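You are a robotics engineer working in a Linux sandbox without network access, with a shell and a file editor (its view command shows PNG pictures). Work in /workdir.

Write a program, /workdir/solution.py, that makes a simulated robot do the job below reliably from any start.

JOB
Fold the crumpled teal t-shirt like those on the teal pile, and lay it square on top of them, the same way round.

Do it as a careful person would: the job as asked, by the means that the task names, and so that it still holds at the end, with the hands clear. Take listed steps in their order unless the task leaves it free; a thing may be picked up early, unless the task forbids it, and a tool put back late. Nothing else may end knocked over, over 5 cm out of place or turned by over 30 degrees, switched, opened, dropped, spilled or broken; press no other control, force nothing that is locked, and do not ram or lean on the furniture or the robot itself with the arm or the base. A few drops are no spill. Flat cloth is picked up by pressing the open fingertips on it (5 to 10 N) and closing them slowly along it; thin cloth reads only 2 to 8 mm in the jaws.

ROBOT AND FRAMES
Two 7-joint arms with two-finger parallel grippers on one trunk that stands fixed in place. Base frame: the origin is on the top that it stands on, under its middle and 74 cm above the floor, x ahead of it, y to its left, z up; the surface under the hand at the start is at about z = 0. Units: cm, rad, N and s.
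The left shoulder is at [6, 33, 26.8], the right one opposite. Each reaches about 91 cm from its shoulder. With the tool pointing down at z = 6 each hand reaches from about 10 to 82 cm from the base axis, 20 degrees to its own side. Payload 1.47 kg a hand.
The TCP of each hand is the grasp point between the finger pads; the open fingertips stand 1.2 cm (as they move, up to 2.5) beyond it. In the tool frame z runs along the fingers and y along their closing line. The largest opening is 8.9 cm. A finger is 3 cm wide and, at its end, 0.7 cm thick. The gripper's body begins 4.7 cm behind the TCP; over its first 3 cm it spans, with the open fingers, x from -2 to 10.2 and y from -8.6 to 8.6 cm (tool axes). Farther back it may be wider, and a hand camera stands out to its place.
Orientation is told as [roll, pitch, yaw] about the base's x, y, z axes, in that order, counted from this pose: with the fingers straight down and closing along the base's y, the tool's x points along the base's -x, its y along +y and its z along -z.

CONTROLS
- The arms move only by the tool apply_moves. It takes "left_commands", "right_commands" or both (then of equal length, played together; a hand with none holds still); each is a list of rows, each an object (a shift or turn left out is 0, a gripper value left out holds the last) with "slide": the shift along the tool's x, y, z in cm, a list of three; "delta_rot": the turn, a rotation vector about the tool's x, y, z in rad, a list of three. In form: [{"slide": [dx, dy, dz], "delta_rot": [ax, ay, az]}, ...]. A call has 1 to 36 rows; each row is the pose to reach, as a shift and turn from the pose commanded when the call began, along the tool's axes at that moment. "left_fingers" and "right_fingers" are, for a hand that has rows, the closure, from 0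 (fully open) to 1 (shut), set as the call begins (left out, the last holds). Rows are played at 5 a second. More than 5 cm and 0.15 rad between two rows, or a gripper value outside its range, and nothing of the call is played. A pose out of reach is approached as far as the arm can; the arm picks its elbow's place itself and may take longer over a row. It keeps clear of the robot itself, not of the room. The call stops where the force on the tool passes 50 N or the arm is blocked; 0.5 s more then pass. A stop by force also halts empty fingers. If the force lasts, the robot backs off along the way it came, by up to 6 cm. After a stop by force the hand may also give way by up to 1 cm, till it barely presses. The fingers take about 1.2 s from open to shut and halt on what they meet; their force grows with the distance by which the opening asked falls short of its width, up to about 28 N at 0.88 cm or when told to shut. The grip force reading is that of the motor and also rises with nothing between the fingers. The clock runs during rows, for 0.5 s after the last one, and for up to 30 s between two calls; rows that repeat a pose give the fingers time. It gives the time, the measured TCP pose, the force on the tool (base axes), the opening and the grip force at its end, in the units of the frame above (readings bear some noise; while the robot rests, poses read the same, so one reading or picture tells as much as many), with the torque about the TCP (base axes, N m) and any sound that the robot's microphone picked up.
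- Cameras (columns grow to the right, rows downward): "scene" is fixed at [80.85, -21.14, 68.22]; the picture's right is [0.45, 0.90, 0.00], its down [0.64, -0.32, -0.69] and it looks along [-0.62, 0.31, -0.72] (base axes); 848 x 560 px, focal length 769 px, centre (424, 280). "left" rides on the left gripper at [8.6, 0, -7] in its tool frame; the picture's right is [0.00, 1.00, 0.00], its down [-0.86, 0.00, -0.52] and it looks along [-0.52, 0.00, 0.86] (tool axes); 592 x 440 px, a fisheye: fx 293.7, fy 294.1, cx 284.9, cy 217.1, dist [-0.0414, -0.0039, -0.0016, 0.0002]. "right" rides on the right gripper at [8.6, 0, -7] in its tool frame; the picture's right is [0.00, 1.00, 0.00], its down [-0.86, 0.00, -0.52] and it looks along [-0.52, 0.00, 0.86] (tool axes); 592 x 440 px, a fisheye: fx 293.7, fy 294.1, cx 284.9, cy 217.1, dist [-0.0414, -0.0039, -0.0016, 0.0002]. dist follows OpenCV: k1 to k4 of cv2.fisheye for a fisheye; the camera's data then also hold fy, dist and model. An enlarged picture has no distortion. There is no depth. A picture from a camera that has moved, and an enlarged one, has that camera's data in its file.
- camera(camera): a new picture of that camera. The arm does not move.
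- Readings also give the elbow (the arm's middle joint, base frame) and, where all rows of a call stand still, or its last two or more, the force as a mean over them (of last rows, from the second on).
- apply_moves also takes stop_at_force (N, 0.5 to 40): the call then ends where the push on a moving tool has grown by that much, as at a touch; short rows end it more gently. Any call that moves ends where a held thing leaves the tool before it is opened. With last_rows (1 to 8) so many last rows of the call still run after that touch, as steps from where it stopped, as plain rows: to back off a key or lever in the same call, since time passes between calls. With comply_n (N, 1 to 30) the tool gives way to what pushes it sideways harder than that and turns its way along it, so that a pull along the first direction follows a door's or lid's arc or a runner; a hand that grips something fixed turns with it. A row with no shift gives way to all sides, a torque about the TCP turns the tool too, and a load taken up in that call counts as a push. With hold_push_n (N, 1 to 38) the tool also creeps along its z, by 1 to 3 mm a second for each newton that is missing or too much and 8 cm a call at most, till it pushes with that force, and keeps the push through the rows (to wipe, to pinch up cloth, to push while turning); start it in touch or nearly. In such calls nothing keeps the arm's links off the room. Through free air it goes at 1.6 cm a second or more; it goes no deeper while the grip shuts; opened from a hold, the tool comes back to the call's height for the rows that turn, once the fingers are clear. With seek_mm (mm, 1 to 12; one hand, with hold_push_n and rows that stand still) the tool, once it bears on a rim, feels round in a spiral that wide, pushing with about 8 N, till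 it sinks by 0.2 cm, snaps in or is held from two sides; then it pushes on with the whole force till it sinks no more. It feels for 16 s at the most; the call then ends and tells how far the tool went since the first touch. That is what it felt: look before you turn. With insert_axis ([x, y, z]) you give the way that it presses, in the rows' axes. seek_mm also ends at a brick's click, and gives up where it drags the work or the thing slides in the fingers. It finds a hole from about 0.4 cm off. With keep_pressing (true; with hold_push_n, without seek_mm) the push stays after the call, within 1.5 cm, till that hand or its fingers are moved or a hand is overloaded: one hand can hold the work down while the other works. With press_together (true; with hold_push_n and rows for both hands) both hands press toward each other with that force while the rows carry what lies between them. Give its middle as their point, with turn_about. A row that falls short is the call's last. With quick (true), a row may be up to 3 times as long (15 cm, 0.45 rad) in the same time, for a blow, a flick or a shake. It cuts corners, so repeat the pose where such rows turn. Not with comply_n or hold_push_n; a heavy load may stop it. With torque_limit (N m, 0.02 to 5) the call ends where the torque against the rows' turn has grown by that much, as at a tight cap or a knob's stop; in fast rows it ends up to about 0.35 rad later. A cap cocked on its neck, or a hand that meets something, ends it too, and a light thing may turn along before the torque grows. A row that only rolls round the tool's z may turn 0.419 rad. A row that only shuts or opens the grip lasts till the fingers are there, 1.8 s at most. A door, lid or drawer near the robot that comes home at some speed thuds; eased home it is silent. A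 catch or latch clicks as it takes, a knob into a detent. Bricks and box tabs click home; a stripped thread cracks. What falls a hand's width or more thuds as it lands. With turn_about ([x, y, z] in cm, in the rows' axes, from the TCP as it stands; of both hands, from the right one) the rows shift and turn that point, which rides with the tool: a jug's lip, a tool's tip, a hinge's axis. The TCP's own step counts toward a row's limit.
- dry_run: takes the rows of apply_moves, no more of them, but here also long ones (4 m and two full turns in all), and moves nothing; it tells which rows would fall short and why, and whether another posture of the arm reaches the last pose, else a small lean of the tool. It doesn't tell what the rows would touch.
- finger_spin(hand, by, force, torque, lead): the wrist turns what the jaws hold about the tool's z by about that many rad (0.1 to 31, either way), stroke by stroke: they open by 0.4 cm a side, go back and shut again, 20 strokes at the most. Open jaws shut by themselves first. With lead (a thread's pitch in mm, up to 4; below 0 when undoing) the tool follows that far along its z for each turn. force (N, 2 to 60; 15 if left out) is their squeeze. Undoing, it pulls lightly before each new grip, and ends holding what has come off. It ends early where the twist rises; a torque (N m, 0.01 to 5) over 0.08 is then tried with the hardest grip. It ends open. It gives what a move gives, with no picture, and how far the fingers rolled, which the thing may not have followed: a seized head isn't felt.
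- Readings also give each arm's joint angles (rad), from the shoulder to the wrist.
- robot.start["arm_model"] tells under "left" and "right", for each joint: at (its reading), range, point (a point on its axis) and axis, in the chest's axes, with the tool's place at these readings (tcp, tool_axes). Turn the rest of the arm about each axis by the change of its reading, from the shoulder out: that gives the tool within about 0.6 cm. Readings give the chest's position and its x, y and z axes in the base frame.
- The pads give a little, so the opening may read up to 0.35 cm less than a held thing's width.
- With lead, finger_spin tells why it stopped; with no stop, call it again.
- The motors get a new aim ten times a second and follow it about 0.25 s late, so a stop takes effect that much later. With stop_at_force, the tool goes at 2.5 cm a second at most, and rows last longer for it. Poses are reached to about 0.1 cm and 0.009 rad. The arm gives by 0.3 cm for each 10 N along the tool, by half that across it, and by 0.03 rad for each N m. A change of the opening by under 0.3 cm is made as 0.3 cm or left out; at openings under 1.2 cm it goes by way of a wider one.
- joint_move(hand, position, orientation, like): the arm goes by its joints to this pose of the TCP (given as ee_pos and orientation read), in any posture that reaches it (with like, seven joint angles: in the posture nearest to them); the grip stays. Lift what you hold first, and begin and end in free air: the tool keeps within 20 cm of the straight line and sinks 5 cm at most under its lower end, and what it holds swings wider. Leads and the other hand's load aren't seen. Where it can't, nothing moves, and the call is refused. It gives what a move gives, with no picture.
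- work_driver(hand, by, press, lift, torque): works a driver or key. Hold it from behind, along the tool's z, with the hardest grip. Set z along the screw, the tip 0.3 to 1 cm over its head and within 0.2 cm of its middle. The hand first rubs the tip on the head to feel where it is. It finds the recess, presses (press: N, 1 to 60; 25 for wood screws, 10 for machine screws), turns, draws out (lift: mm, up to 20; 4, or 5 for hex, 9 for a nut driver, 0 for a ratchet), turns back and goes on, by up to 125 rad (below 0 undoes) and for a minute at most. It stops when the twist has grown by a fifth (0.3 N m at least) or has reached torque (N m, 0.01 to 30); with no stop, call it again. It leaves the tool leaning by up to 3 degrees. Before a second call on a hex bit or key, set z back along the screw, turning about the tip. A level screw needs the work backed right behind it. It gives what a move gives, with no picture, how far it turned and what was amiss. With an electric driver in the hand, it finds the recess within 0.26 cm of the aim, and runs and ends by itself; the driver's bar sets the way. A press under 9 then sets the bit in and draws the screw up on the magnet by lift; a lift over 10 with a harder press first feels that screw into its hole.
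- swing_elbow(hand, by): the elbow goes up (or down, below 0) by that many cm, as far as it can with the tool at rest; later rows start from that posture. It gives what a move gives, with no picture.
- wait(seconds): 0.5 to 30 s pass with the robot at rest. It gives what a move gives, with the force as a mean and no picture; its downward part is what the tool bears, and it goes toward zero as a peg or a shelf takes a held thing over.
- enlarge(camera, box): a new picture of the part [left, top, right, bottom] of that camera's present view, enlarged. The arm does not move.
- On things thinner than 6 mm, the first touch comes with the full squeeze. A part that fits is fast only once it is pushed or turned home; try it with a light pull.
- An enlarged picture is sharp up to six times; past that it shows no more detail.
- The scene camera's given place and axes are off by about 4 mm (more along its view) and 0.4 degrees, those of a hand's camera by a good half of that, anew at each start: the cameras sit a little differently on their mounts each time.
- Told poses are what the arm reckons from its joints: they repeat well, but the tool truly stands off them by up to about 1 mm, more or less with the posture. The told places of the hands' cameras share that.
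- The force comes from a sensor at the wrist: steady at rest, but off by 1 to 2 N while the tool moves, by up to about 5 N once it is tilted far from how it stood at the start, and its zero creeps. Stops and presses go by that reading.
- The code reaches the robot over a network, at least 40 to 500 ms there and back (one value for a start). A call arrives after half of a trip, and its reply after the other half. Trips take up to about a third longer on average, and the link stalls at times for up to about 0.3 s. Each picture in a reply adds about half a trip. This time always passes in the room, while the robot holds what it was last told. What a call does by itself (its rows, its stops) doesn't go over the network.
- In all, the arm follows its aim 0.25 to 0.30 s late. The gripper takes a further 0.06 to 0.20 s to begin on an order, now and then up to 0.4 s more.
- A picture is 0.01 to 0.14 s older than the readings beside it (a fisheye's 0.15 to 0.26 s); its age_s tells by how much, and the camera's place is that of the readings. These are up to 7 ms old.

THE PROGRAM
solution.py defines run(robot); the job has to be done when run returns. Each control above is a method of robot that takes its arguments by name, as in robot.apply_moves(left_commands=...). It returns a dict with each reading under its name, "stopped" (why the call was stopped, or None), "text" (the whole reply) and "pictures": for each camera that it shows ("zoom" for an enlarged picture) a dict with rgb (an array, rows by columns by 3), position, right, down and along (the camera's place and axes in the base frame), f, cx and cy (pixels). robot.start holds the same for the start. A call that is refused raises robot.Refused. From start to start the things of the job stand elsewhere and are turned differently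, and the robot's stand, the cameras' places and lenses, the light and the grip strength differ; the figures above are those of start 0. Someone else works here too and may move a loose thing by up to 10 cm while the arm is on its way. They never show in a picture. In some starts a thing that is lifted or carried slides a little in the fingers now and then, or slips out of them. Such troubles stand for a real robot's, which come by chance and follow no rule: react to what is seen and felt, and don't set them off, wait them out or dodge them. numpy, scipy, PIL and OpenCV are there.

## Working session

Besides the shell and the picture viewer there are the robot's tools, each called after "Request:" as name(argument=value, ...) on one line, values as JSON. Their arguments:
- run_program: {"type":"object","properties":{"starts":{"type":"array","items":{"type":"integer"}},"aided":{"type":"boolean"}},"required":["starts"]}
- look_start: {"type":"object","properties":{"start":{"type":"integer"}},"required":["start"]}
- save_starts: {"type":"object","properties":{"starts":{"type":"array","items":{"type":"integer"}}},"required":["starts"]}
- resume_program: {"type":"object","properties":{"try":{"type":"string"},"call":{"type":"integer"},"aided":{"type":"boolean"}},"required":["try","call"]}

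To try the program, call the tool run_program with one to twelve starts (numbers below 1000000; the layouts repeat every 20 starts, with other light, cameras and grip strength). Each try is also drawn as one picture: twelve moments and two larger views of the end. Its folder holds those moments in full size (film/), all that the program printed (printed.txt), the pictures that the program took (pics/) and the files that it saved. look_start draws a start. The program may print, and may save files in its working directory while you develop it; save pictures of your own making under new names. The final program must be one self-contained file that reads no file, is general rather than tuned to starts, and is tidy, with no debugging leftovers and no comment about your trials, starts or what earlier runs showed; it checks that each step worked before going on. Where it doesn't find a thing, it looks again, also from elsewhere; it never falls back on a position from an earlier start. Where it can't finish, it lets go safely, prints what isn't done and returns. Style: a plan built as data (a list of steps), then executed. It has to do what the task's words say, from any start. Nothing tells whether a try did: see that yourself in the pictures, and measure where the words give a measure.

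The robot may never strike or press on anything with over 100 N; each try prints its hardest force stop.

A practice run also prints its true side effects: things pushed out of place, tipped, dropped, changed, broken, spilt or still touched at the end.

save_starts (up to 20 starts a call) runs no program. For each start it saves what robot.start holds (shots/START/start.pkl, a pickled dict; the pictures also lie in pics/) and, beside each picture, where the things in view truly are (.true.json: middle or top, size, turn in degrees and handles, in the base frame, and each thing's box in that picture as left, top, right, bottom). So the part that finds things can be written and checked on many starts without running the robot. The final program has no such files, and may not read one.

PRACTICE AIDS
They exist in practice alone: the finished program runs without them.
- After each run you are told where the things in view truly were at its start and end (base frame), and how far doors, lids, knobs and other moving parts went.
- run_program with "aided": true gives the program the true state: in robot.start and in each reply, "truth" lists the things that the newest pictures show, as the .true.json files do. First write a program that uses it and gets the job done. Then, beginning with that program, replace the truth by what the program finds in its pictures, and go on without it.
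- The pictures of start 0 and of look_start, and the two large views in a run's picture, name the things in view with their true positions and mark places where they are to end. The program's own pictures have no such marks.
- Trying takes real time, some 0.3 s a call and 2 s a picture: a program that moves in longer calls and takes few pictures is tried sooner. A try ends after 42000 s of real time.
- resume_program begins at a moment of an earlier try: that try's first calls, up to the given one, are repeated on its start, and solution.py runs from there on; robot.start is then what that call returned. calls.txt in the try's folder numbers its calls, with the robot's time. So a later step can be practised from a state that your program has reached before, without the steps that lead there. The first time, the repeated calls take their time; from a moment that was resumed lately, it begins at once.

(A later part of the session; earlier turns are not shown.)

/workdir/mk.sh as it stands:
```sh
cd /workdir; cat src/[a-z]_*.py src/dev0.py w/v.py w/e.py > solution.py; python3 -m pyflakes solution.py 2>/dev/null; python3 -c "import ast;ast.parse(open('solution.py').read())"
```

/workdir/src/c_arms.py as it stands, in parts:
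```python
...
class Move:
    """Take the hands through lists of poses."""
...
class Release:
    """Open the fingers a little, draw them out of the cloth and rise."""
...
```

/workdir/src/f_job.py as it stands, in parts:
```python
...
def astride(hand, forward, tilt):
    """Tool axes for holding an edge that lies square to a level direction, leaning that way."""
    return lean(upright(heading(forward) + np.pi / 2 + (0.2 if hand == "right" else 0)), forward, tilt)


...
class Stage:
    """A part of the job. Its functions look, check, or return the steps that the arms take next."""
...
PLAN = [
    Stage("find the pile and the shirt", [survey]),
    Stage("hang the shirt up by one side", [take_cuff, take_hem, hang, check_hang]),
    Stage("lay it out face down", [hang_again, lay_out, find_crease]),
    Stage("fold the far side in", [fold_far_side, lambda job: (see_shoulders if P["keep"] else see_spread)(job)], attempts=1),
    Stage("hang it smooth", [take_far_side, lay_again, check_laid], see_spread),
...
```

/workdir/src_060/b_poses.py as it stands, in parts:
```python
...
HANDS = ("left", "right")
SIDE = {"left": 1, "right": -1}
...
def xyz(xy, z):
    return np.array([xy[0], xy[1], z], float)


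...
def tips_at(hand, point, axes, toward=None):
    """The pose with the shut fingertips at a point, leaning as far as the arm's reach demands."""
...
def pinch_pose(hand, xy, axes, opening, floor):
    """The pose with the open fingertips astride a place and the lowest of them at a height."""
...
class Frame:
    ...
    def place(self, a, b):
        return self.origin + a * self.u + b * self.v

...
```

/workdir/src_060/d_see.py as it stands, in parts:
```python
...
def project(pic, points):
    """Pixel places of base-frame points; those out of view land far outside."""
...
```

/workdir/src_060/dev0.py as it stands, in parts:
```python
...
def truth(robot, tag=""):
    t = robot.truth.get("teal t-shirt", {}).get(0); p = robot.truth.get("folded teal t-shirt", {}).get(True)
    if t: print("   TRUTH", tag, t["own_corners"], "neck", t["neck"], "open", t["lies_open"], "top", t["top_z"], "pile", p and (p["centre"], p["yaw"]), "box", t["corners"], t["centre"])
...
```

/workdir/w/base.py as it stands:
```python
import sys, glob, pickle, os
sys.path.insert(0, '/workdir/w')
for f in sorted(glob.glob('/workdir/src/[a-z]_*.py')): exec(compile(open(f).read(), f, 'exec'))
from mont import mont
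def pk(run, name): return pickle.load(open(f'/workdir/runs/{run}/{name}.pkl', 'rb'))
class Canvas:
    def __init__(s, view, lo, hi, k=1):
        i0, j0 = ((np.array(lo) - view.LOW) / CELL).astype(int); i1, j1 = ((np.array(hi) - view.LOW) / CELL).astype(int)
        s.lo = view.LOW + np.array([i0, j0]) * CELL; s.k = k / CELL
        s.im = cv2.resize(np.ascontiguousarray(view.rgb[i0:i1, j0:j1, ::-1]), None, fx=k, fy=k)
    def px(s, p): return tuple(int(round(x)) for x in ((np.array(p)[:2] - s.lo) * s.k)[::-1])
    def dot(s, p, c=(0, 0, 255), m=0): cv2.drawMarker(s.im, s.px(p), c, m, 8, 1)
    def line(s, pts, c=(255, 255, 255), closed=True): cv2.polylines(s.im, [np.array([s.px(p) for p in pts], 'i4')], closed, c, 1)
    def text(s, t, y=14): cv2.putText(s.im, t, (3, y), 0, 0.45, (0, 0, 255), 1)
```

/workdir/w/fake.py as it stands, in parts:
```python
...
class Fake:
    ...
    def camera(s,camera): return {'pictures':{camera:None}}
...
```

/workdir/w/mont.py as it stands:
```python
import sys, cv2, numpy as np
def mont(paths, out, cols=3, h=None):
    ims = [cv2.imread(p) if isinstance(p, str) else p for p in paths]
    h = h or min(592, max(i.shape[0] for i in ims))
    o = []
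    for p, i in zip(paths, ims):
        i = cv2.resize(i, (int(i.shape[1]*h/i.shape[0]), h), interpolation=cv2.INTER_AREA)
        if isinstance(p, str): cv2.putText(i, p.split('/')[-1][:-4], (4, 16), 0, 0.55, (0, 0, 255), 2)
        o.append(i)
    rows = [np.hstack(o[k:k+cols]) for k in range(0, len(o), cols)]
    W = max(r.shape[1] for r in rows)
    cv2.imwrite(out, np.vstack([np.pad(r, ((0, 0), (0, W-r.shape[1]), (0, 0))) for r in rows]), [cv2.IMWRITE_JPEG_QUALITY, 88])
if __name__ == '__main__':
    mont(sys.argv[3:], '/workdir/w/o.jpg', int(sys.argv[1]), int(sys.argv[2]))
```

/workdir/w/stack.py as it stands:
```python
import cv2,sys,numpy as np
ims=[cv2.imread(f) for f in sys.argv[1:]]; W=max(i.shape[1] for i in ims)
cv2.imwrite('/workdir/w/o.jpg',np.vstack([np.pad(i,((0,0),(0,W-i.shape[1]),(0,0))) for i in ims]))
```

```bash
cd /workdir; cat > w/v.py <<'E'
def vary():
    pass
class Shot:
    def do(self, arms):
        pic = arms.robot.start["pictures"].get("scene") or getattr(arms, "sc", None) or arms.robot.camera(camera="scene")["pictures"]["scene"]
        arms.sc = pic
        u, v = project(pic, xyz(CENTRE + (-8, 0), 6))
        arms.robot.enlarge(camera="scene", box=np.clip([u - 125, v - 90, u + 125, v + 90], 0, [848, 560] * 2).astype(int).tolist())
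        truth(arms.robot, "shot")
def stroke(job, b=10, z=1.3, tilt=0.0, a0=-0.5, a1=-14):
    frame = job.pile.frame
    path = [(a0, 9), (a0, z + 0.3), (a1, z), (a1, 9)]
    ways = {hand: [pinch_pose(hand, frame.place(a, side * b), astride(hand, frame.u, tilt), 0, job.height + h) for a, h in path] for hand, side in SIDE.items()}
    return [Move({h: w[:1] for h, w in ways.items()}, 0), Move({h: w[1:2] for h, w in ways.items()}, step=2), Shot(), Move({h: w[2:] for h, w in ways.items()}, step=2), Shot()]
def rel(job):
    return [Shot(), Release(opening=6), Shot()]
def resume2(job):
    global CENTRE
    CENTRE = job.pile.frame.origin
    job.packet = None; job.arms.holding = set(HANDS); job.height = 3.71
    PLAN[:] = [Stage("x", [rel, stroke, see_packet], attempts=1)]
E
sh mk.sh; cat w/sc.py w/tr.py
```

```text
"""sc.py cam cols h runs: shots"""
import cv2,sys,glob
sys.path.insert(0,'/workdir/w')
from mont import mont
ims=[]; cam=sys.argv[1]
for r in sys.argv[4:]:
    for f in sorted(glob.glob(r+'/pics/*_%s.png'%cam)):
        if '000_' in f: continue
        im=cv2.imread(f); im=im[:,100:780] if cam=='scene' else im[:300,110:470]
        im=cv2.convertScaleAbs(im,alpha=1.35); cv2.putText(im,r[-3:]+' '+f.split('/')[-1][:3],(4,24),0,0.8,(0,0,255),2); ims.append(im)
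mont(ims,'/workdir/w/o.jpg',int(sys.argv[2]),int(sys.argv[3]))
"""tr.py TAG runs: truth of the shirt relative to the pile"""
import re,sys,numpy as np
A=[]
for r in sys.argv[2:]:
    log=open(f'{r}/log.txt').read()
    t=re.findall(r'TRUTH %s ?(\[\[.*?\]\]) neck (\[.*?\]) open \S+ top (\S+) pile \((\[.*?\]), (\S+)\) box (\[\[.*?\]\]) (\[.*\])'%sys.argv[1],log)
    if not t or '\nend' not in log: continue
    own,neck,top,c,yaw,box,cen=map(eval,t[-1]); a=np.radians(yaw-90); R=np.array([[np.cos(a),-np.sin(a)],[np.sin(a),np.cos(a)]])
    L=lambda p:(np.array(p)[...,:2]-c[:2])@R
    b=L(box); far=b[b[:,0]>0]; far=far[np.argsort(far[:,1])]; near=b[b[:,0]<0]; near=near[np.argsort(near[:,1])]; n=L(neck)
    seg=log[log.index('== fold_up_hem'):log.index('== lay_down')]; ws=[x for x in re.findall(r' w([\d.]+) g\d+.*?\| .*? w([\d.]+) g',seg) if float(x[0])<2 and float(x[1])<2]
    k=[i for i,x in enumerate(ws) if float(x[0])>0.55][0]
    print(r[-3:],'neck',n.round(1),'shoulders R,L',*near.round(1),'fold R,L',*far.round(1),'L %.1f'%(far[:,0].mean()-n[0]+2.2),'top',top,'hem',*ws[k-1],'end',*ws[-1])
    A.append([*n,*near.ravel(),*far.ravel(),far[:,0].mean()-n[0]+2.2])
print('median',np.median(A,0).round(1)); print('sd',np.std(A,0).round(1))
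```

Request:
resume_program(try="082_start266", call=126, aided=true)

```text
start 266: the program ran to its end; ended at 243 s after 15 calls; force stops 0; side effects: none; picture: runs/083_start266/film.png
truly, at the start (base frame, cm): teal t-shirt middle [49.4, -3.4, 2.0], its own corners (two of the hem, then the upper outer ends) [[62.5, -1.5, 0.2], [58.3, 1.5, 0.2], [57.7, -1.7, 0.5], [53.1, 2.7, 6.8]], the middle of its top edge [45.8, -27.9, 0.8], 26% lying open; folded teal t-shirt middle [47.0, 45.0, 2.9], turned 91.0 degrees; folded teal t-shirt middle [46.4, 45.7, 0.9], turned 89.0 degrees
truly, at the end (base frame, cm): teal t-shirt middle [46.8, 44.9, 5.2], its own corners (two of the hem, then the upper outer ends) [[35.4, 38.1, 4.7], [35.8, 57.2, 4.1], [45.5, 42.4, 4.7], [41.3, 50.0, 5.4]], the middle of its top edge [30.6, 45.5, 4.1], 29% lying open; folded teal t-shirt middle [46.7, 45.0, 2.9], turned 91.0 degrees; folded teal t-shirt middle [46.1, 45.7, 0.9], turned 88.0 degrees
```

```bash
cd /workdir; python3 w/sc.py zoom 4 330 runs/083*; cp w/o.jpg w/a.jpg; python3 w/fin.py runs/083*; cp w/o.jpg w/b.jpg; python3 w/stack.py w/a.jpg w/b.jpg;  grep -E '^#|TRUTH|label' runs/083*/log.txt | sed -E 's/ j[^ ]* e[^ ]*//g; s/ open.*//' | cut -c1-150
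```

```text
083_start266 u -19.6..17.5 (37.1) v -14.6..14.4 (29.0) fill 0.88 h [5.2 6.2 7.2] top 9.0 neck [-16.1   0.8]
   TRUTH shot [[37.3, 37.7, 8.2], [39.9, 56.6, 7.4], [48.7, 41.6, 4.4], [46.6, 49.6, 4.9]] neck [42.6, 45.9, 6.7]
#3 t=227 apply 40.1,56.9,8.1 o-0.35,0.01,1.57 F0.2,-0.3,0.0 w6.05 g0 | 39.9,33.3,8.1 o-0.38,0.02,1.76 F0.8,-0.6,1.0 w5.99 g0
#4 t=228 apply 38.6,56.9,19.8 o-0.35,0.00,1.57 F0.5,-0.2,-0.3 w6.05 g0 | 38.5,33.1,19.9 o-0.37,0.02,1.76 F0.8,-0.4,1.3 w5.96 g0
   TRUTH shot [[36.4, 38.2, 5.4], [37.7, 57.2, 4.8], [48.7, 41.6, 4.4], [46.6, 49.7, 4.9]] neck [41.6, 46.0, 6.3]
#6 t=231 apply 46.9,55.0,15.2 o-0.00,0.00,1.57 F0.1,0.1,-0.2 w0.0 g20 | 47.1,33.7,15.4 o0.00,-0.58,1.77 F1.0,-0.5,0.1 w0.0 g23
#7 t=233 apply 46.9,55.0,7.9 o0.00,0.00,1.57 F0.2,0.2,0.4 w0.0 g21 | 47.2,33.6,8.1 o-0.00,-0.56,1.77 F1.0,-0.1,0.6 w0.0 g23
   TRUTH shot [[36.4, 38.2, 5.4], [37.7, 57.2, 4.8], [48.7, 41.6, 4.4], [46.6, 49.7, 4.9]] neck [41.5, 45.9, 6.3]
#9 t=236 apply 33.4,55.0,15.2 o0.00,0.00,1.57 F0.1,0.3,-0.3 w0.0 g21 | 33.5,34.5,15.4 o-0.00,-0.19,1.77 F0.4,0.2,0.3 w0.0 g23
   TRUTH shot [[35.4, 38.1, 4.7], [35.8, 57.2, 4.1], [45.5, 42.4, 4.7], [41.3, 50.0, 5.4]] neck [30.6, 45.5, 4.1]
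#11 t=239 apply 33.4,55.0,15.2 o0.00,0.00,1.57 F0.3,0.2,-0.1 w0.0 g20 | 38.6,5.4,29.8 o0.01,-0.01,1.77 F0.0,0.1,0.3 w0.0 g22
#12 t=241 apply 42.4,54.6,38.1 o-0.00,0.35,1.57 F-0.2,0.3,0.6 w8.84 g0 | 38.5,5.5,29.9 o0.01,-0.01,1.77 F0.1,0.0,0.1 w0.0 g23
#14 t=243 apply 52.4,54.7,37.9 o-0.00,0.35,1.56 F0.0,0.4,0.2 w8.84 g0 | 38.5,5.5,29.9 o0.01,-0.01,1.77 F0.1,0.0,0.2 w0.0 g23
label [-7.4  -0.49] -6.0
   TRUTH packet [[35.4, 38.1, 4.7], [35.8, 57.2, 4.1], [45.5, 42.4, 4.7], [41.3, 50.0, 5.4]] neck [30.6, 45.5, 4.1]
   TRUTH  [[35.4, 38.1, 4.7], [35.8, 57.2, 4.1], [45.5, 42.4, 4.7], [41.3, 50.0, 5.4]] neck [30.6, 45.5, 4.1]
end Pile(frame=Frame(origin=array([45.7, 44.9]), u=array([1., 0.])), length=36.599998474121094, width=29.0, top=6.2, label=Frame(origin=array([40.4 , 
```

View /workdir/w/o.jpg

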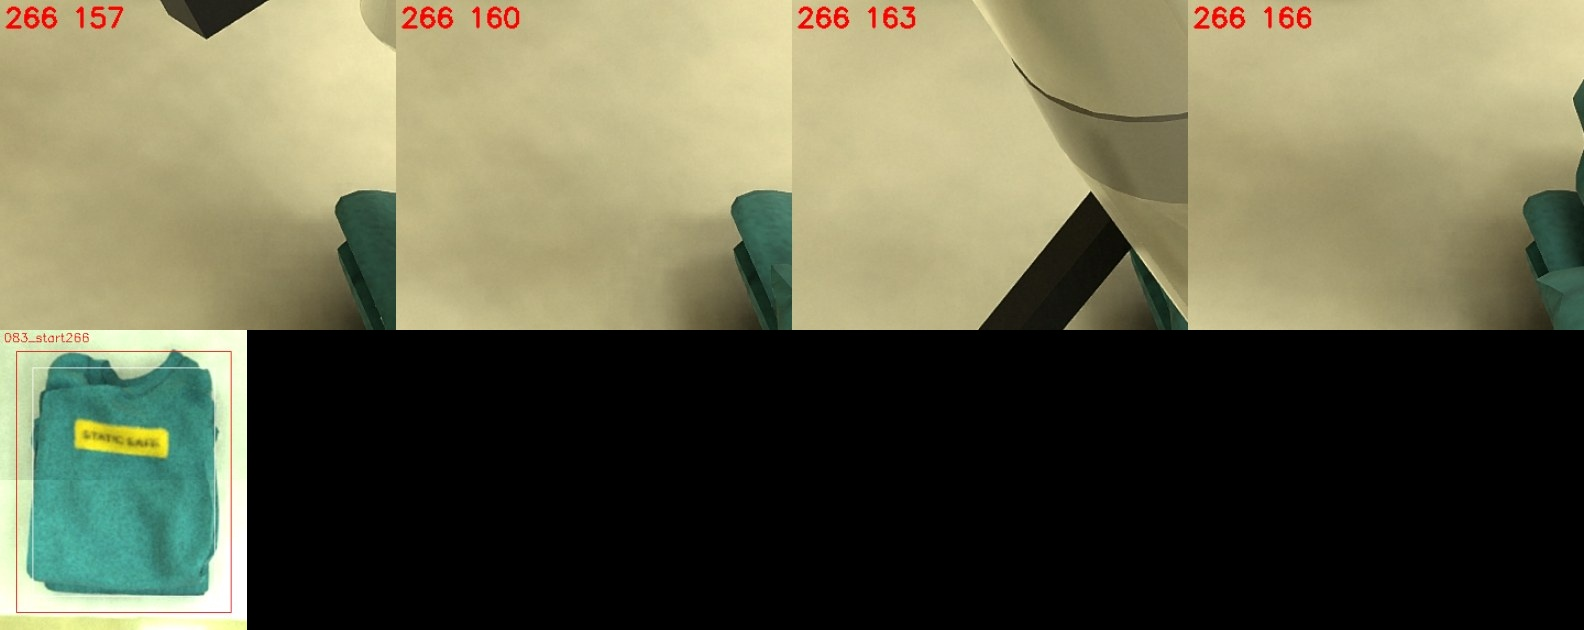

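```bash
cd /workdir; sed -i "s/im=im\[:,100:780\] if cam=='scene' else/im=im if cam=='zoom' else im[:,100:780] if cam=='scene' else/" w/sc.py; python3 w/sc.py zoom 2 480 runs/083*
```

```text
(no output)
```

View /workdir/w/o.jpg

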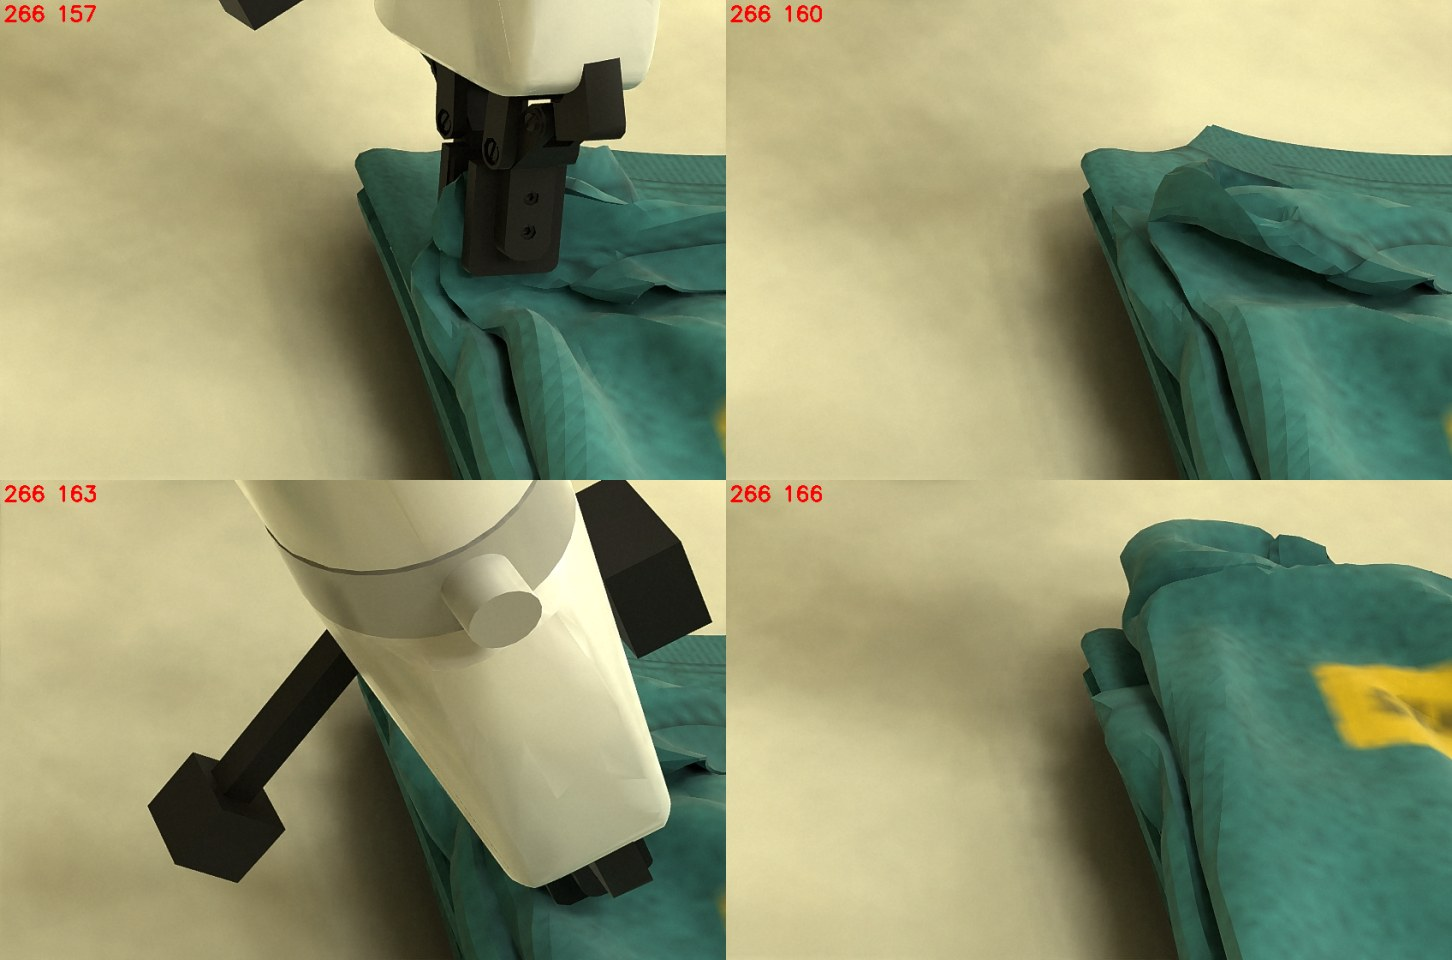

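```bash
cd /workdir; python3 - <<'E'
import re
s=open('w/v.py').read()
a=s.index('def stroke'); b=s.index('def rel')
s=s[:a]+'''def stroke(job, b=9.5, tilt=0.3):
    frame = job.pile.frame
    path = [(-2, 8), (-2.5, 2.8), (-9, 2.5), (-14, 2.0), (-14, 9)]
    ways = {hand: [tips_at(hand, xyz(frame.place(a, side * b), job.height + h), astride(hand, frame.u, tilt)) for a, h in path] for hand, side in SIDE.items()}
    return [Move({h: w[:1] for h, w in ways.items()}, 0, rest=2), Move({h: w[1:3] for h, w in ways.items()}, step=2), Shot(), Move({h: w[3:] for h, w in ways.items()}, step=2), Shot()]
'''+s[b:]
s=s.replace("[Shot(), Release(opening=6), Shot()]","[Release(opening=6)]")
open('w/v.py','w').write(s)
E
sh mk.sh; cat > w/r.sh <<'E'
cd /workdir; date; ims=""
python3 w/sc.py zoom ${C:-4} 260 "$@"; cp w/o.jpg w/a.jpg; python3 w/fin.py "$@"; cp w/o.jpg w/b.jpg; python3 w/stack.py w/a.jpg w/b.jpg
for r in "$@"; do grep -E 'TRUTH (shot|packet|peek)|^label|SAY' $r/log.txt | sed -E 's/ open.*//' | cut -c1-150; done
E
```

```text
(no output)
```

Request:
resume_program(try="082_start266", call=126, aided=true)

```text
start 266: the program ran to its end; ended at 243 s after 13 calls; force stops 0; side effects: none; picture: runs/084_start266/film.png
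truly, at the start (base frame, cm): teal t-shirt middle [49.4, -3.4, 2.0], its own corners (two of the hem, then the upper outer ends) [[62.5, -1.5, 0.2], [58.3, 1.5, 0.2], [57.7, -1.7, 0.5], [53.1, 2.7, 6.8]], the middle of its top edge [45.8, -27.9, 0.8], 26% lying open; folded teal t-shirt middle [47.0, 45.0, 2.9], turned 91.0 degrees; folded teal t-shirt middle [46.4, 45.7, 0.9], turned 89.0 degrees
truly, at the end (base frame, cm): teal t-shirt middle [49.9, 45.4, 5.3], its own corners (two of the hem, then the upper outer ends) [[36.2, 37.9, 5.1], [37.0, 57.6, 4.1], [48.0, 42.2, 4.5], [43.9, 49.4, 4.9]], the middle of its top edge [33.5, 45.6, 4.1], 27% lying open; folded teal t-shirt middle [46.7, 45.0, 2.9], turned 91.0 degrees; folded teal t-shirt middle [46.1, 45.7, 0.9], turned 88.0 degrees
```

```bash
cd /workdir; sh w/r.sh runs/084*
```

```text
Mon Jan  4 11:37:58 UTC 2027
084_start266 u -16.5..18.9 (35.4) v -13.8..14.8 (28.5) fill 0.90 h [5.2 6.4 7.4] top 8.9 neck [-13.2   0.8]
   TRUTH shot [[36.3, 38.0, 5.1], [37.2, 57.7, 4.1], [48.7, 41.6, 4.4], [46.0, 49.5, 4.9]] neck [34.3, 45.7, 4.1]
   TRUTH shot [[36.2, 37.9, 5.1], [37.0, 57.6, 4.1], [48.0, 42.2, 4.5], [43.9, 49.4, 4.9]] neck [33.5, 45.6, 4.1]
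label [-1.38  0.57] 18.5
   TRUTH packet [[36.2, 37.9, 5.1], [37.0, 57.6, 4.1], [48.0, 42.2, 4.5], [43.9, 49.4, 4.9]] neck [33.5, 45.6, 4.1]
```

View /workdir/w/o.jpg

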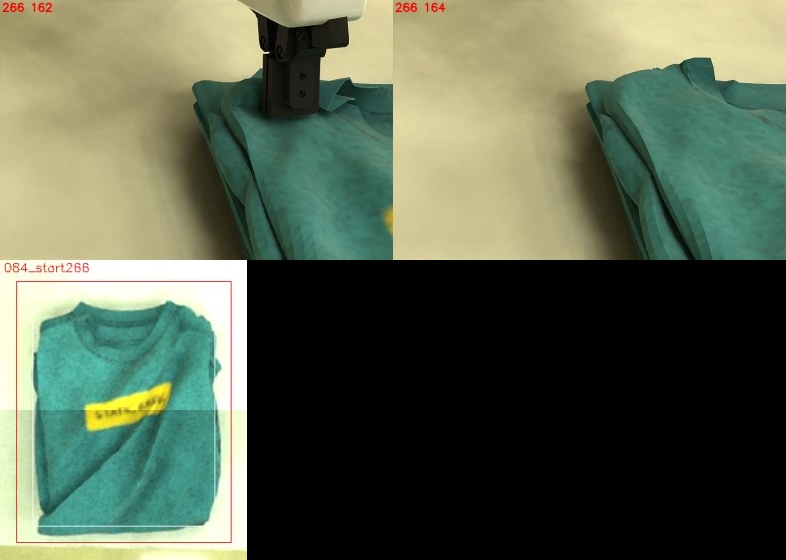

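```bash
cd /workdir; for s in 264 268 260 262; do echo $s; sed -n '/== fold_up_hem/,/== see_packet/p' runs/082_start$s/log.txt | grep -E 'TRUTH peek' | sed -E 's/ open.* box / /; s/TRUTH peek//' | cut -c1-220; done; python3 - <<'E'
import cv2,glob,sys
sys.path.insert(0,'/workdir/w')
from mont import mont
ims=[]
for s in (264,268,260):
    r=f'/workdir/runs/082_start{s}'
    fs=sorted(glob.glob(r+'/pics/*_left.png'))
    for f in fs[-11:-5]:
        im=cv2.convertScaleAbs(cv2.imread(f)[:330,60:520],alpha=1.3); cv2.putText(im,f'{s} '+f[-12:-9],(4,24),0,0.8,(0,0,255),2); ims.append(im)
mont(ims,'/workdir/w/o.jpg',6,220)
E
```

```text
264
    [[52.0, 19.4, 2.9], [34.2, 17.2, 0.9], [48.3, 11.9, 2.1], [37.6, 12.3, 0.9]] neck [43.8, 25.3, 0.2] [[29.7, 23.6, 1.3], [30.4, -9.1, 0.8], [57.4, -8.4, 1.0], [56.9, 23.9, 0.7]] [44.0, 6.6, 1.2]
    [[52.5, 17.1, 2.9], [34.7, 16.2, 1.0], [48.3, 11.2, 2.1], [37.9, 11.7, 1.1]] neck [45.1, 19.3, 1.7] [[29.8, 16.6, 1.2], [30.4, -9.5, 0.7], [57.5, -8.9, 0.9], [59.0, 18.6, 1.4]] [44.2, 5.7, 1.3]
    [[56.2, 39.9, 26.1], [59.0, 60.0, 23.3], [57.6, 48.9, 12.8], [58.9, 53.2, 15.7]] neck [60.5, 48.2, 27.4] [[58.4, 64.1, 24.7], [57.4, 38.2, 25.6], [69.3, 39.6, 3.3], [65.9, 63.1, 9.1]] [61.3, 50.3, 13.6]
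    [[38.9, 41.3, 9.2], [40.1, 59.2, 5.2], [50.6, 48.0, 4.5], [48.0, 53.0, 4.9]] neck [41.7, 48.4, 8.4] [[39.0, 63.5, 6.2], [41.2, 35.5, 7.1], [66.0, 37.6, 5.9], [63.5, 62.6, 6.0]] [51.4, 49.9, 6.2]
    [[36.4, 40.0, 4.4], [40.0, 59.4, 4.7], [50.7, 48.0, 4.5], [48.0, 53.0, 4.9]] neck [34.6, 48.2, 4.1] [[34.7, 61.8, 5.6], [38.2, 35.6, 6.0], [66.2, 37.6, 5.7], [63.8, 62.6, 5.7]] [51.3, 49.9, 6.0]
268
    [[51.3, 16.6, 3.5], [35.3, 16.2, 3.3], [44.3, 8.0, 2.1], [40.2, 12.1, 0.5]] neck [42.3, 23.2, 0.2] [[34.5, 25.5, 0.5], [29.2, -10.2, 1.1], [58.8, -9.4, 0.2], [57.8, 21.5, 1.7]] [44.0, 4.8, 1.1]
    [[52.1, 15.1, 3.6], [35.7, 15.3, 3.4], [44.6, 7.2, 2.1], [40.6, 11.2, 0.5]] neck [42.4, 17.9, 1.6] [[30.1, 16.2, 1.4], [29.3, -11.0, 1.2], [59.1, -10.2, 0.2], [59.1, 16.4, 1.4]] [44.3, 3.9, 1.1]
    [[56.2, 40.5, 23.6], [59.5, 59.5, 25.7], [58.3, 52.3, 12.6], [60.5, 51.8, 16.9]] neck [60.8, 51.6, 25.4] [[58.9, 64.2, 15.4], [59.3, 36.1, 22.4], [69.1, 39.7, 1.0], [64.9, 64.1, 5.2]] [62.0, 50.7, 12.4]
    [[33.6, 40.9, 5.9], [34.8, 59.4, 7.8], [46.0, 52.0, 4.4], [42.9, 51.3, 5.8]] neck [37.3, 52.3, 7.3] [[35.1, 64.4, 6.8], [35.6, 35.7, 7.8], [62.7, 36.0, 5.5], [59.9, 64.4, 6.6]] [47.6, 50.4, 5.4]
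    [[33.1, 41.8, 4.3], [33.2, 59.5, 5.4], [46.0, 52.0, 4.4], [42.9, 51.3, 5.8]] neck [36.3, 52.5, 5.9] [[34.4, 64.4, 6.4], [34.1, 36.9, 5.9], [62.8, 36.0, 5.2], [60.0, 64.4, 6.5]] [47.7, 50.4, 5.4]
260
    [[52.1, 18.0, 3.3], [32.8, 15.5, 2.4], [47.7, 9.9, 2.3], [38.4, 11.4, 0.5]] neck [44.5, 23.3, 0.2] [[29.6, -10.4, 2.0], [57.3, -10.1, 1.4], [58.2, 21.2, 1.3], [30.9, 21.9, 1.0]] [44.1, 4.8, 1.1]
    [[51.5, 15.6, 4.3], [33.3, 15.5, 1.7], [48.0, 8.6, 2.3], [38.6, 10.3, 0.5]] neck [45.3, 17.7, 1.8] [[29.5, -11.3, 1.6], [57.4, -11.4, 1.3], [58.7, 16.2, 0.6], [30.5, 15.5, 1.0]] [44.2, 3.5, 1.2]
    [[62.0, 36.8, 26.4], [65.6, 56.1, 25.1], [64.0, 41.1, 14.7], [66.2, 47.7, 15.2]] neck [66.1, 43.4, 27.0] [[65.6, 59.0, 24.8], [65.3, 30.7, 23.9], [73.0, 32.6, 1.8], [71.0, 57.9, 2.3]] [67.1, 44.6, 12.4]
    [[38.1, 37.8, 8.5], [40.0, 56.2, 7.2], [48.9, 41.4, 4.5], [48.6, 48.3, 4.9]] neck [41.6, 43.9, 8.0] [[40.4, 30.7, 6.9], [66.7, 30.1, 6.1], [66.6, 58.1, 5.4], [40.0, 59.0, 6.9]] [52.4, 44.6, 5.4]
    [[36.4, 38.0, 5.0], [38.5, 56.1, 5.0], [49.0, 41.4, 4.5], [48.7, 48.2, 4.9]] neck [35.5, 43.9, 4.1] [[35.9, 57.2, 6.5], [37.4, 31.1, 6.3], [66.8, 30.1, 6.0], [66.7, 58.1, 5.4]] [52.3, 44.5, 5.2]
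262
    [[49.6, 19.1, 2.6], [34.7, 16.1, 3.2], [47.0, 9.1, 1.7], [37.0, 11.5, 0.5]] neck [43.6, 23.1, 0.2] [[30.1, 21.2, 0.8], [29.3, -10.9, 0.9], [57.0, -9.4, 0.5], [57.3, 22.4, 1.4]] [43.6, 4.6, 1.0]
    [[49.8, 14.1, 4.2], [35.2, 15.5, 3.8], [47.3, 8.7, 1.7], [37.3, 11.0, 0.5]] neck [44.7, 17.4, 1.0] [[29.7, 15.4, 0.1], [29.6, -11.4, 0.9], [57.6, -9.7, 0.4], [58.1, 16.3, 0.9]] [44.0, 4.0, 1.1]
    [[61.0, 38.6, 24.5], [64.6, 53.7, 26.6], [64.4, 42.5, 14.2], [66.5, 49.0, 16.2]] neck [66.7, 43.4, 25.3] [[64.5, 58.0, 22.4], [64.0, 30.4, 23.7], [72.3, 31.3, -0.2], [72.6, 59.0, 0.1]] [67.3, 44.7, 12.0]
    [[37.5, 40.7, 5.9], [39.0, 53.7, 8.5], [48.5, 42.2, 4.4], [48.2, 48.9, 4.9]] neck [41.5, 44.0, 6.6] [[39.6, 58.6, 6.5], [39.8, 30.2, 7.4], [67.4, 31.2, 4.7], [67.4, 59.3, 4.5]] [52.2, 44.5, 5.1]
    [[37.3, 40.6, 5.4], [36.6, 53.7, 5.1], [48.5, 42.2, 4.4], [48.2, 48.9, 4.9]] neck [40.4, 44.2, 5.5] [[38.0, 59.0, 5.2], [37.0, 31.4, 5.2], [67.4, 31.2, 4.7], [67.4, 59.3, 4.4]] [52.2, 44.5, 5.0]
```

View /workdir/w/o.jpg

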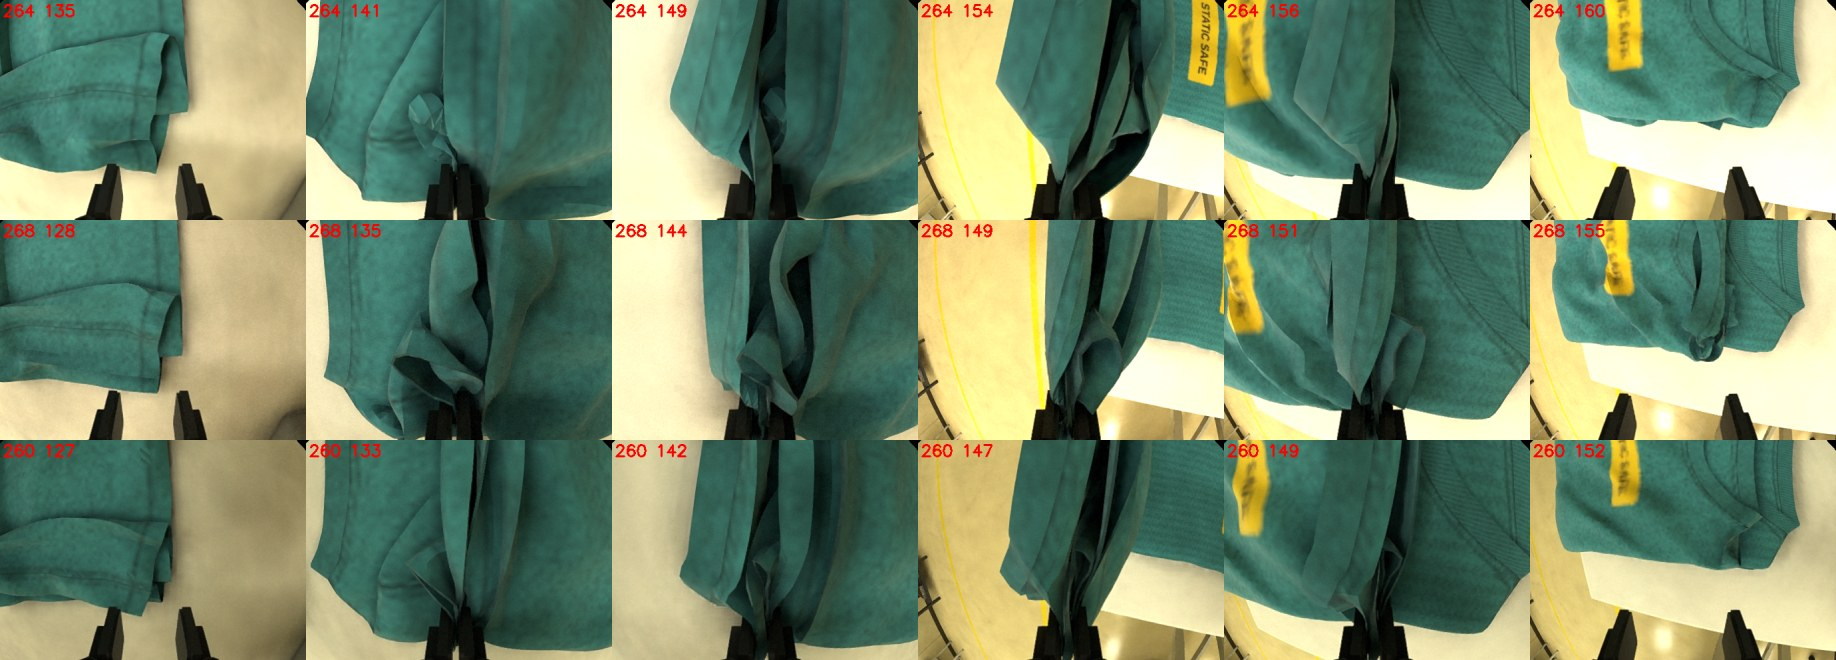

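```bash
cd /workdir; for r in runs/082*; do echo ${r: -3} $(grep "^span" $r/log.txt | cut -c1-9) $(grep "collar at" $r/log.txt | tail -1 | cut -c10-42) "|" $(grep "^flat" $r/log.txt | head -4 | sed -E 's/.*origin=array\(\[ *([-0-9.]+).*collar (None|-[0-9]+\.[0-9])[0-9]* (-[0-9]+\.[0-9])[0-9]* sides.*/\1 \2 \3;/'); grep "^flat" $r/log.txt | sed -n 4p | sed 's/.*sides//'; done
```

```text
260 span 54.7 [-7.3 0.5] [6.3 2.3] 16.4200012 | 57.37 -14.3 -14.3; 58.14 -13.4 -13.4; 58.47 -13.8 -13.8; 58.43 -13.7 -13.7;
 [[-28.1, 0.3], [-28.2, 0.2], [-27.9, -0.3], [-28.5, -0.1], [-28.6, 0.0], [-28.4, -0.0], [-27.7, 0.1]]
261 span 56.7 [-7.1 -1.3] [7.3 0.3] 15.1000012 | 56.92 -13.5 -13.5; 60.17 -14.8 -14.8; 59.16 -14.9 -14.9; 59.12 -15.0 -15.0;
 [[-27.5, -0.8], [-28.2, -0.1], [-27.5, 0.1], [-27.9, 0.2], [-28.0, 0.2], [-28.6, -0.1], [-28.7, -0.5]]
262 span 54.4 [-7.96 -0.1 ] [6.65 0.9 ] 15.542 | 56.63 -14.7 -14.7; 57.05 -13.0 -13.0; 56.95 -13.5 -13.5; 56.93 -13.6 -13.6;
 [[-27.1, 0.3], [-27.9, -0.1], [-27.7, -0.3], [-28.3, 0.1], [-28.0, 0.1], [-29.2, 0.0], [-29.0, 0.0]]
263 span 54.4 [-8.7 0.1] [6.9 0.3] 15.2600000 | 56.2 -14.2 -14.2; 59.54 -14.9 -14.9; 58.48 -15.2 -15.2; 58.51 -15.2 -15.2;
 [[-28.6, -0.9], [-28.9, -0.3], [-28.5, 0.3], [-28.3, 0.4], [-27.6, 0.4], [-28.4, 0.2], [-29.1, -0.7]]
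264 span 54.1 [-9.85 1.39] [6.16 1.51] 15.601 | 56.48 -14.3 -14.3; 56.93 -13.1 -13.1; 57.06 -12.8 -12.8; 57. -13.2 -13.2;
 [[-27.2, 0.5], [-27.2, -0.1], [-27.2, -0.2], [-27.8, 0.2], [-27.6, 0.2], [-27.8, 0.0], [-28.8, -0.2]]
266 span 54.4 [-7.1 0.9] [6.7 2.1] 16.8600015 | 58.73 -15.0 -15.0; 57.64 -13.8 -13.8; 57.66 -14.5 -14.5; 57.71 -14.5 -14.5;
 [[-27.1, 0.2], [-27.1, -0.1], [-27.4, -0.0], [-27.1, -0.1], [-27.0, -0.0], [-27.5, 0.1], [-27.4, -0.0]]
267 span 54.8 [-10.9 -0.1] [ 5.7 -0.3] 13.780 | 55.27 -13.1 -13.1; 60.05 -13.2 -13.2; 59.05 -14.2 -14.2; 59.07 None -13.0;
 [[-26.6, -0.7], [-27.1, -0.1], [-27.4, 0.4], [-27.4, 0.3], [-27.1, 0.2], [-26.7, 0.0], [-25.8, -0.5]]
268 span 54.5 [-8.5 2.6] [7.3 2.8] 17.3800000 | 59.53 -15.1 -15.1; 58.6 -15.9 -15.9; 58.65 -15.7 -15.7; 58.68 -15.8 -15.8;
 [[-28.6, 0.2], [-28.5, -0.1], [-28.3, -0.1], [-28.4, 0.0], [-28.7, -0.1], [-29.4, -0.0], [-30.3, 0.1]]
269 span 52.5 [-8.3 3.4] [7.1 3.2] 18.1400000 | 59.13 -15.7 -15.7; 59.95 -16.5 -16.5; 59.4 -17.1 -17.1; 59.31 -16.9 -16.9;
 [[-27.3, -1.3], [-28.7, -0.2], [-29.0, 0.3], [-29.9, 0.5], [-30.2, 0.4], [-29.9, -0.1], [-29.6, -0.6]]
270 span 54.7 [-8.9 -0.9] [4.7 1.3] 14.3399999 | 55.76 -14.2 -14.2; 58.45 -14.5 -14.5; 58.52 -14.8 -14.8; 58.58 -14.9 -14.9;
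 [[-28.1, -0.1], [-27.3, -0.1], [-27.0, -0.0], [-27.4, 0.0], [-27.7, 0.1], [-28.0, -0.0], [-28.0, -0.2]]
271 span 54.7 [-9.7 2.1] [6.7 2.3] 16.2599993 | 58.62 -15.5 -15.5; 59.29 -15.3 -15.3; 59.41 -15.2 -15.2; 59.58 -15.2 -15.2;
 [[-28.6, -0.3], [-28.0, -0.2], [-28.5, -0.2], [-28.3, 0.3], [-27.6, 0.5], [-27.4, 0.2], [-27.3, -0.6]]
273 span 54.6 [-12.9 -0.3] [3.3 1.1] 12.5 | 55.02 -15.2 -15.2; 59.62 -16.0 -16.0; 59.74 -16.1 -16.1; 59.72 -16.1 -16.1;
 [[-27.7, -1.0], [-28.5, -0.3], [-27.9, 0.5], [-27.7, 0.3], [-27.1, 0.5], [-26.8, -0.1], [-27.6, -0.5]]
```

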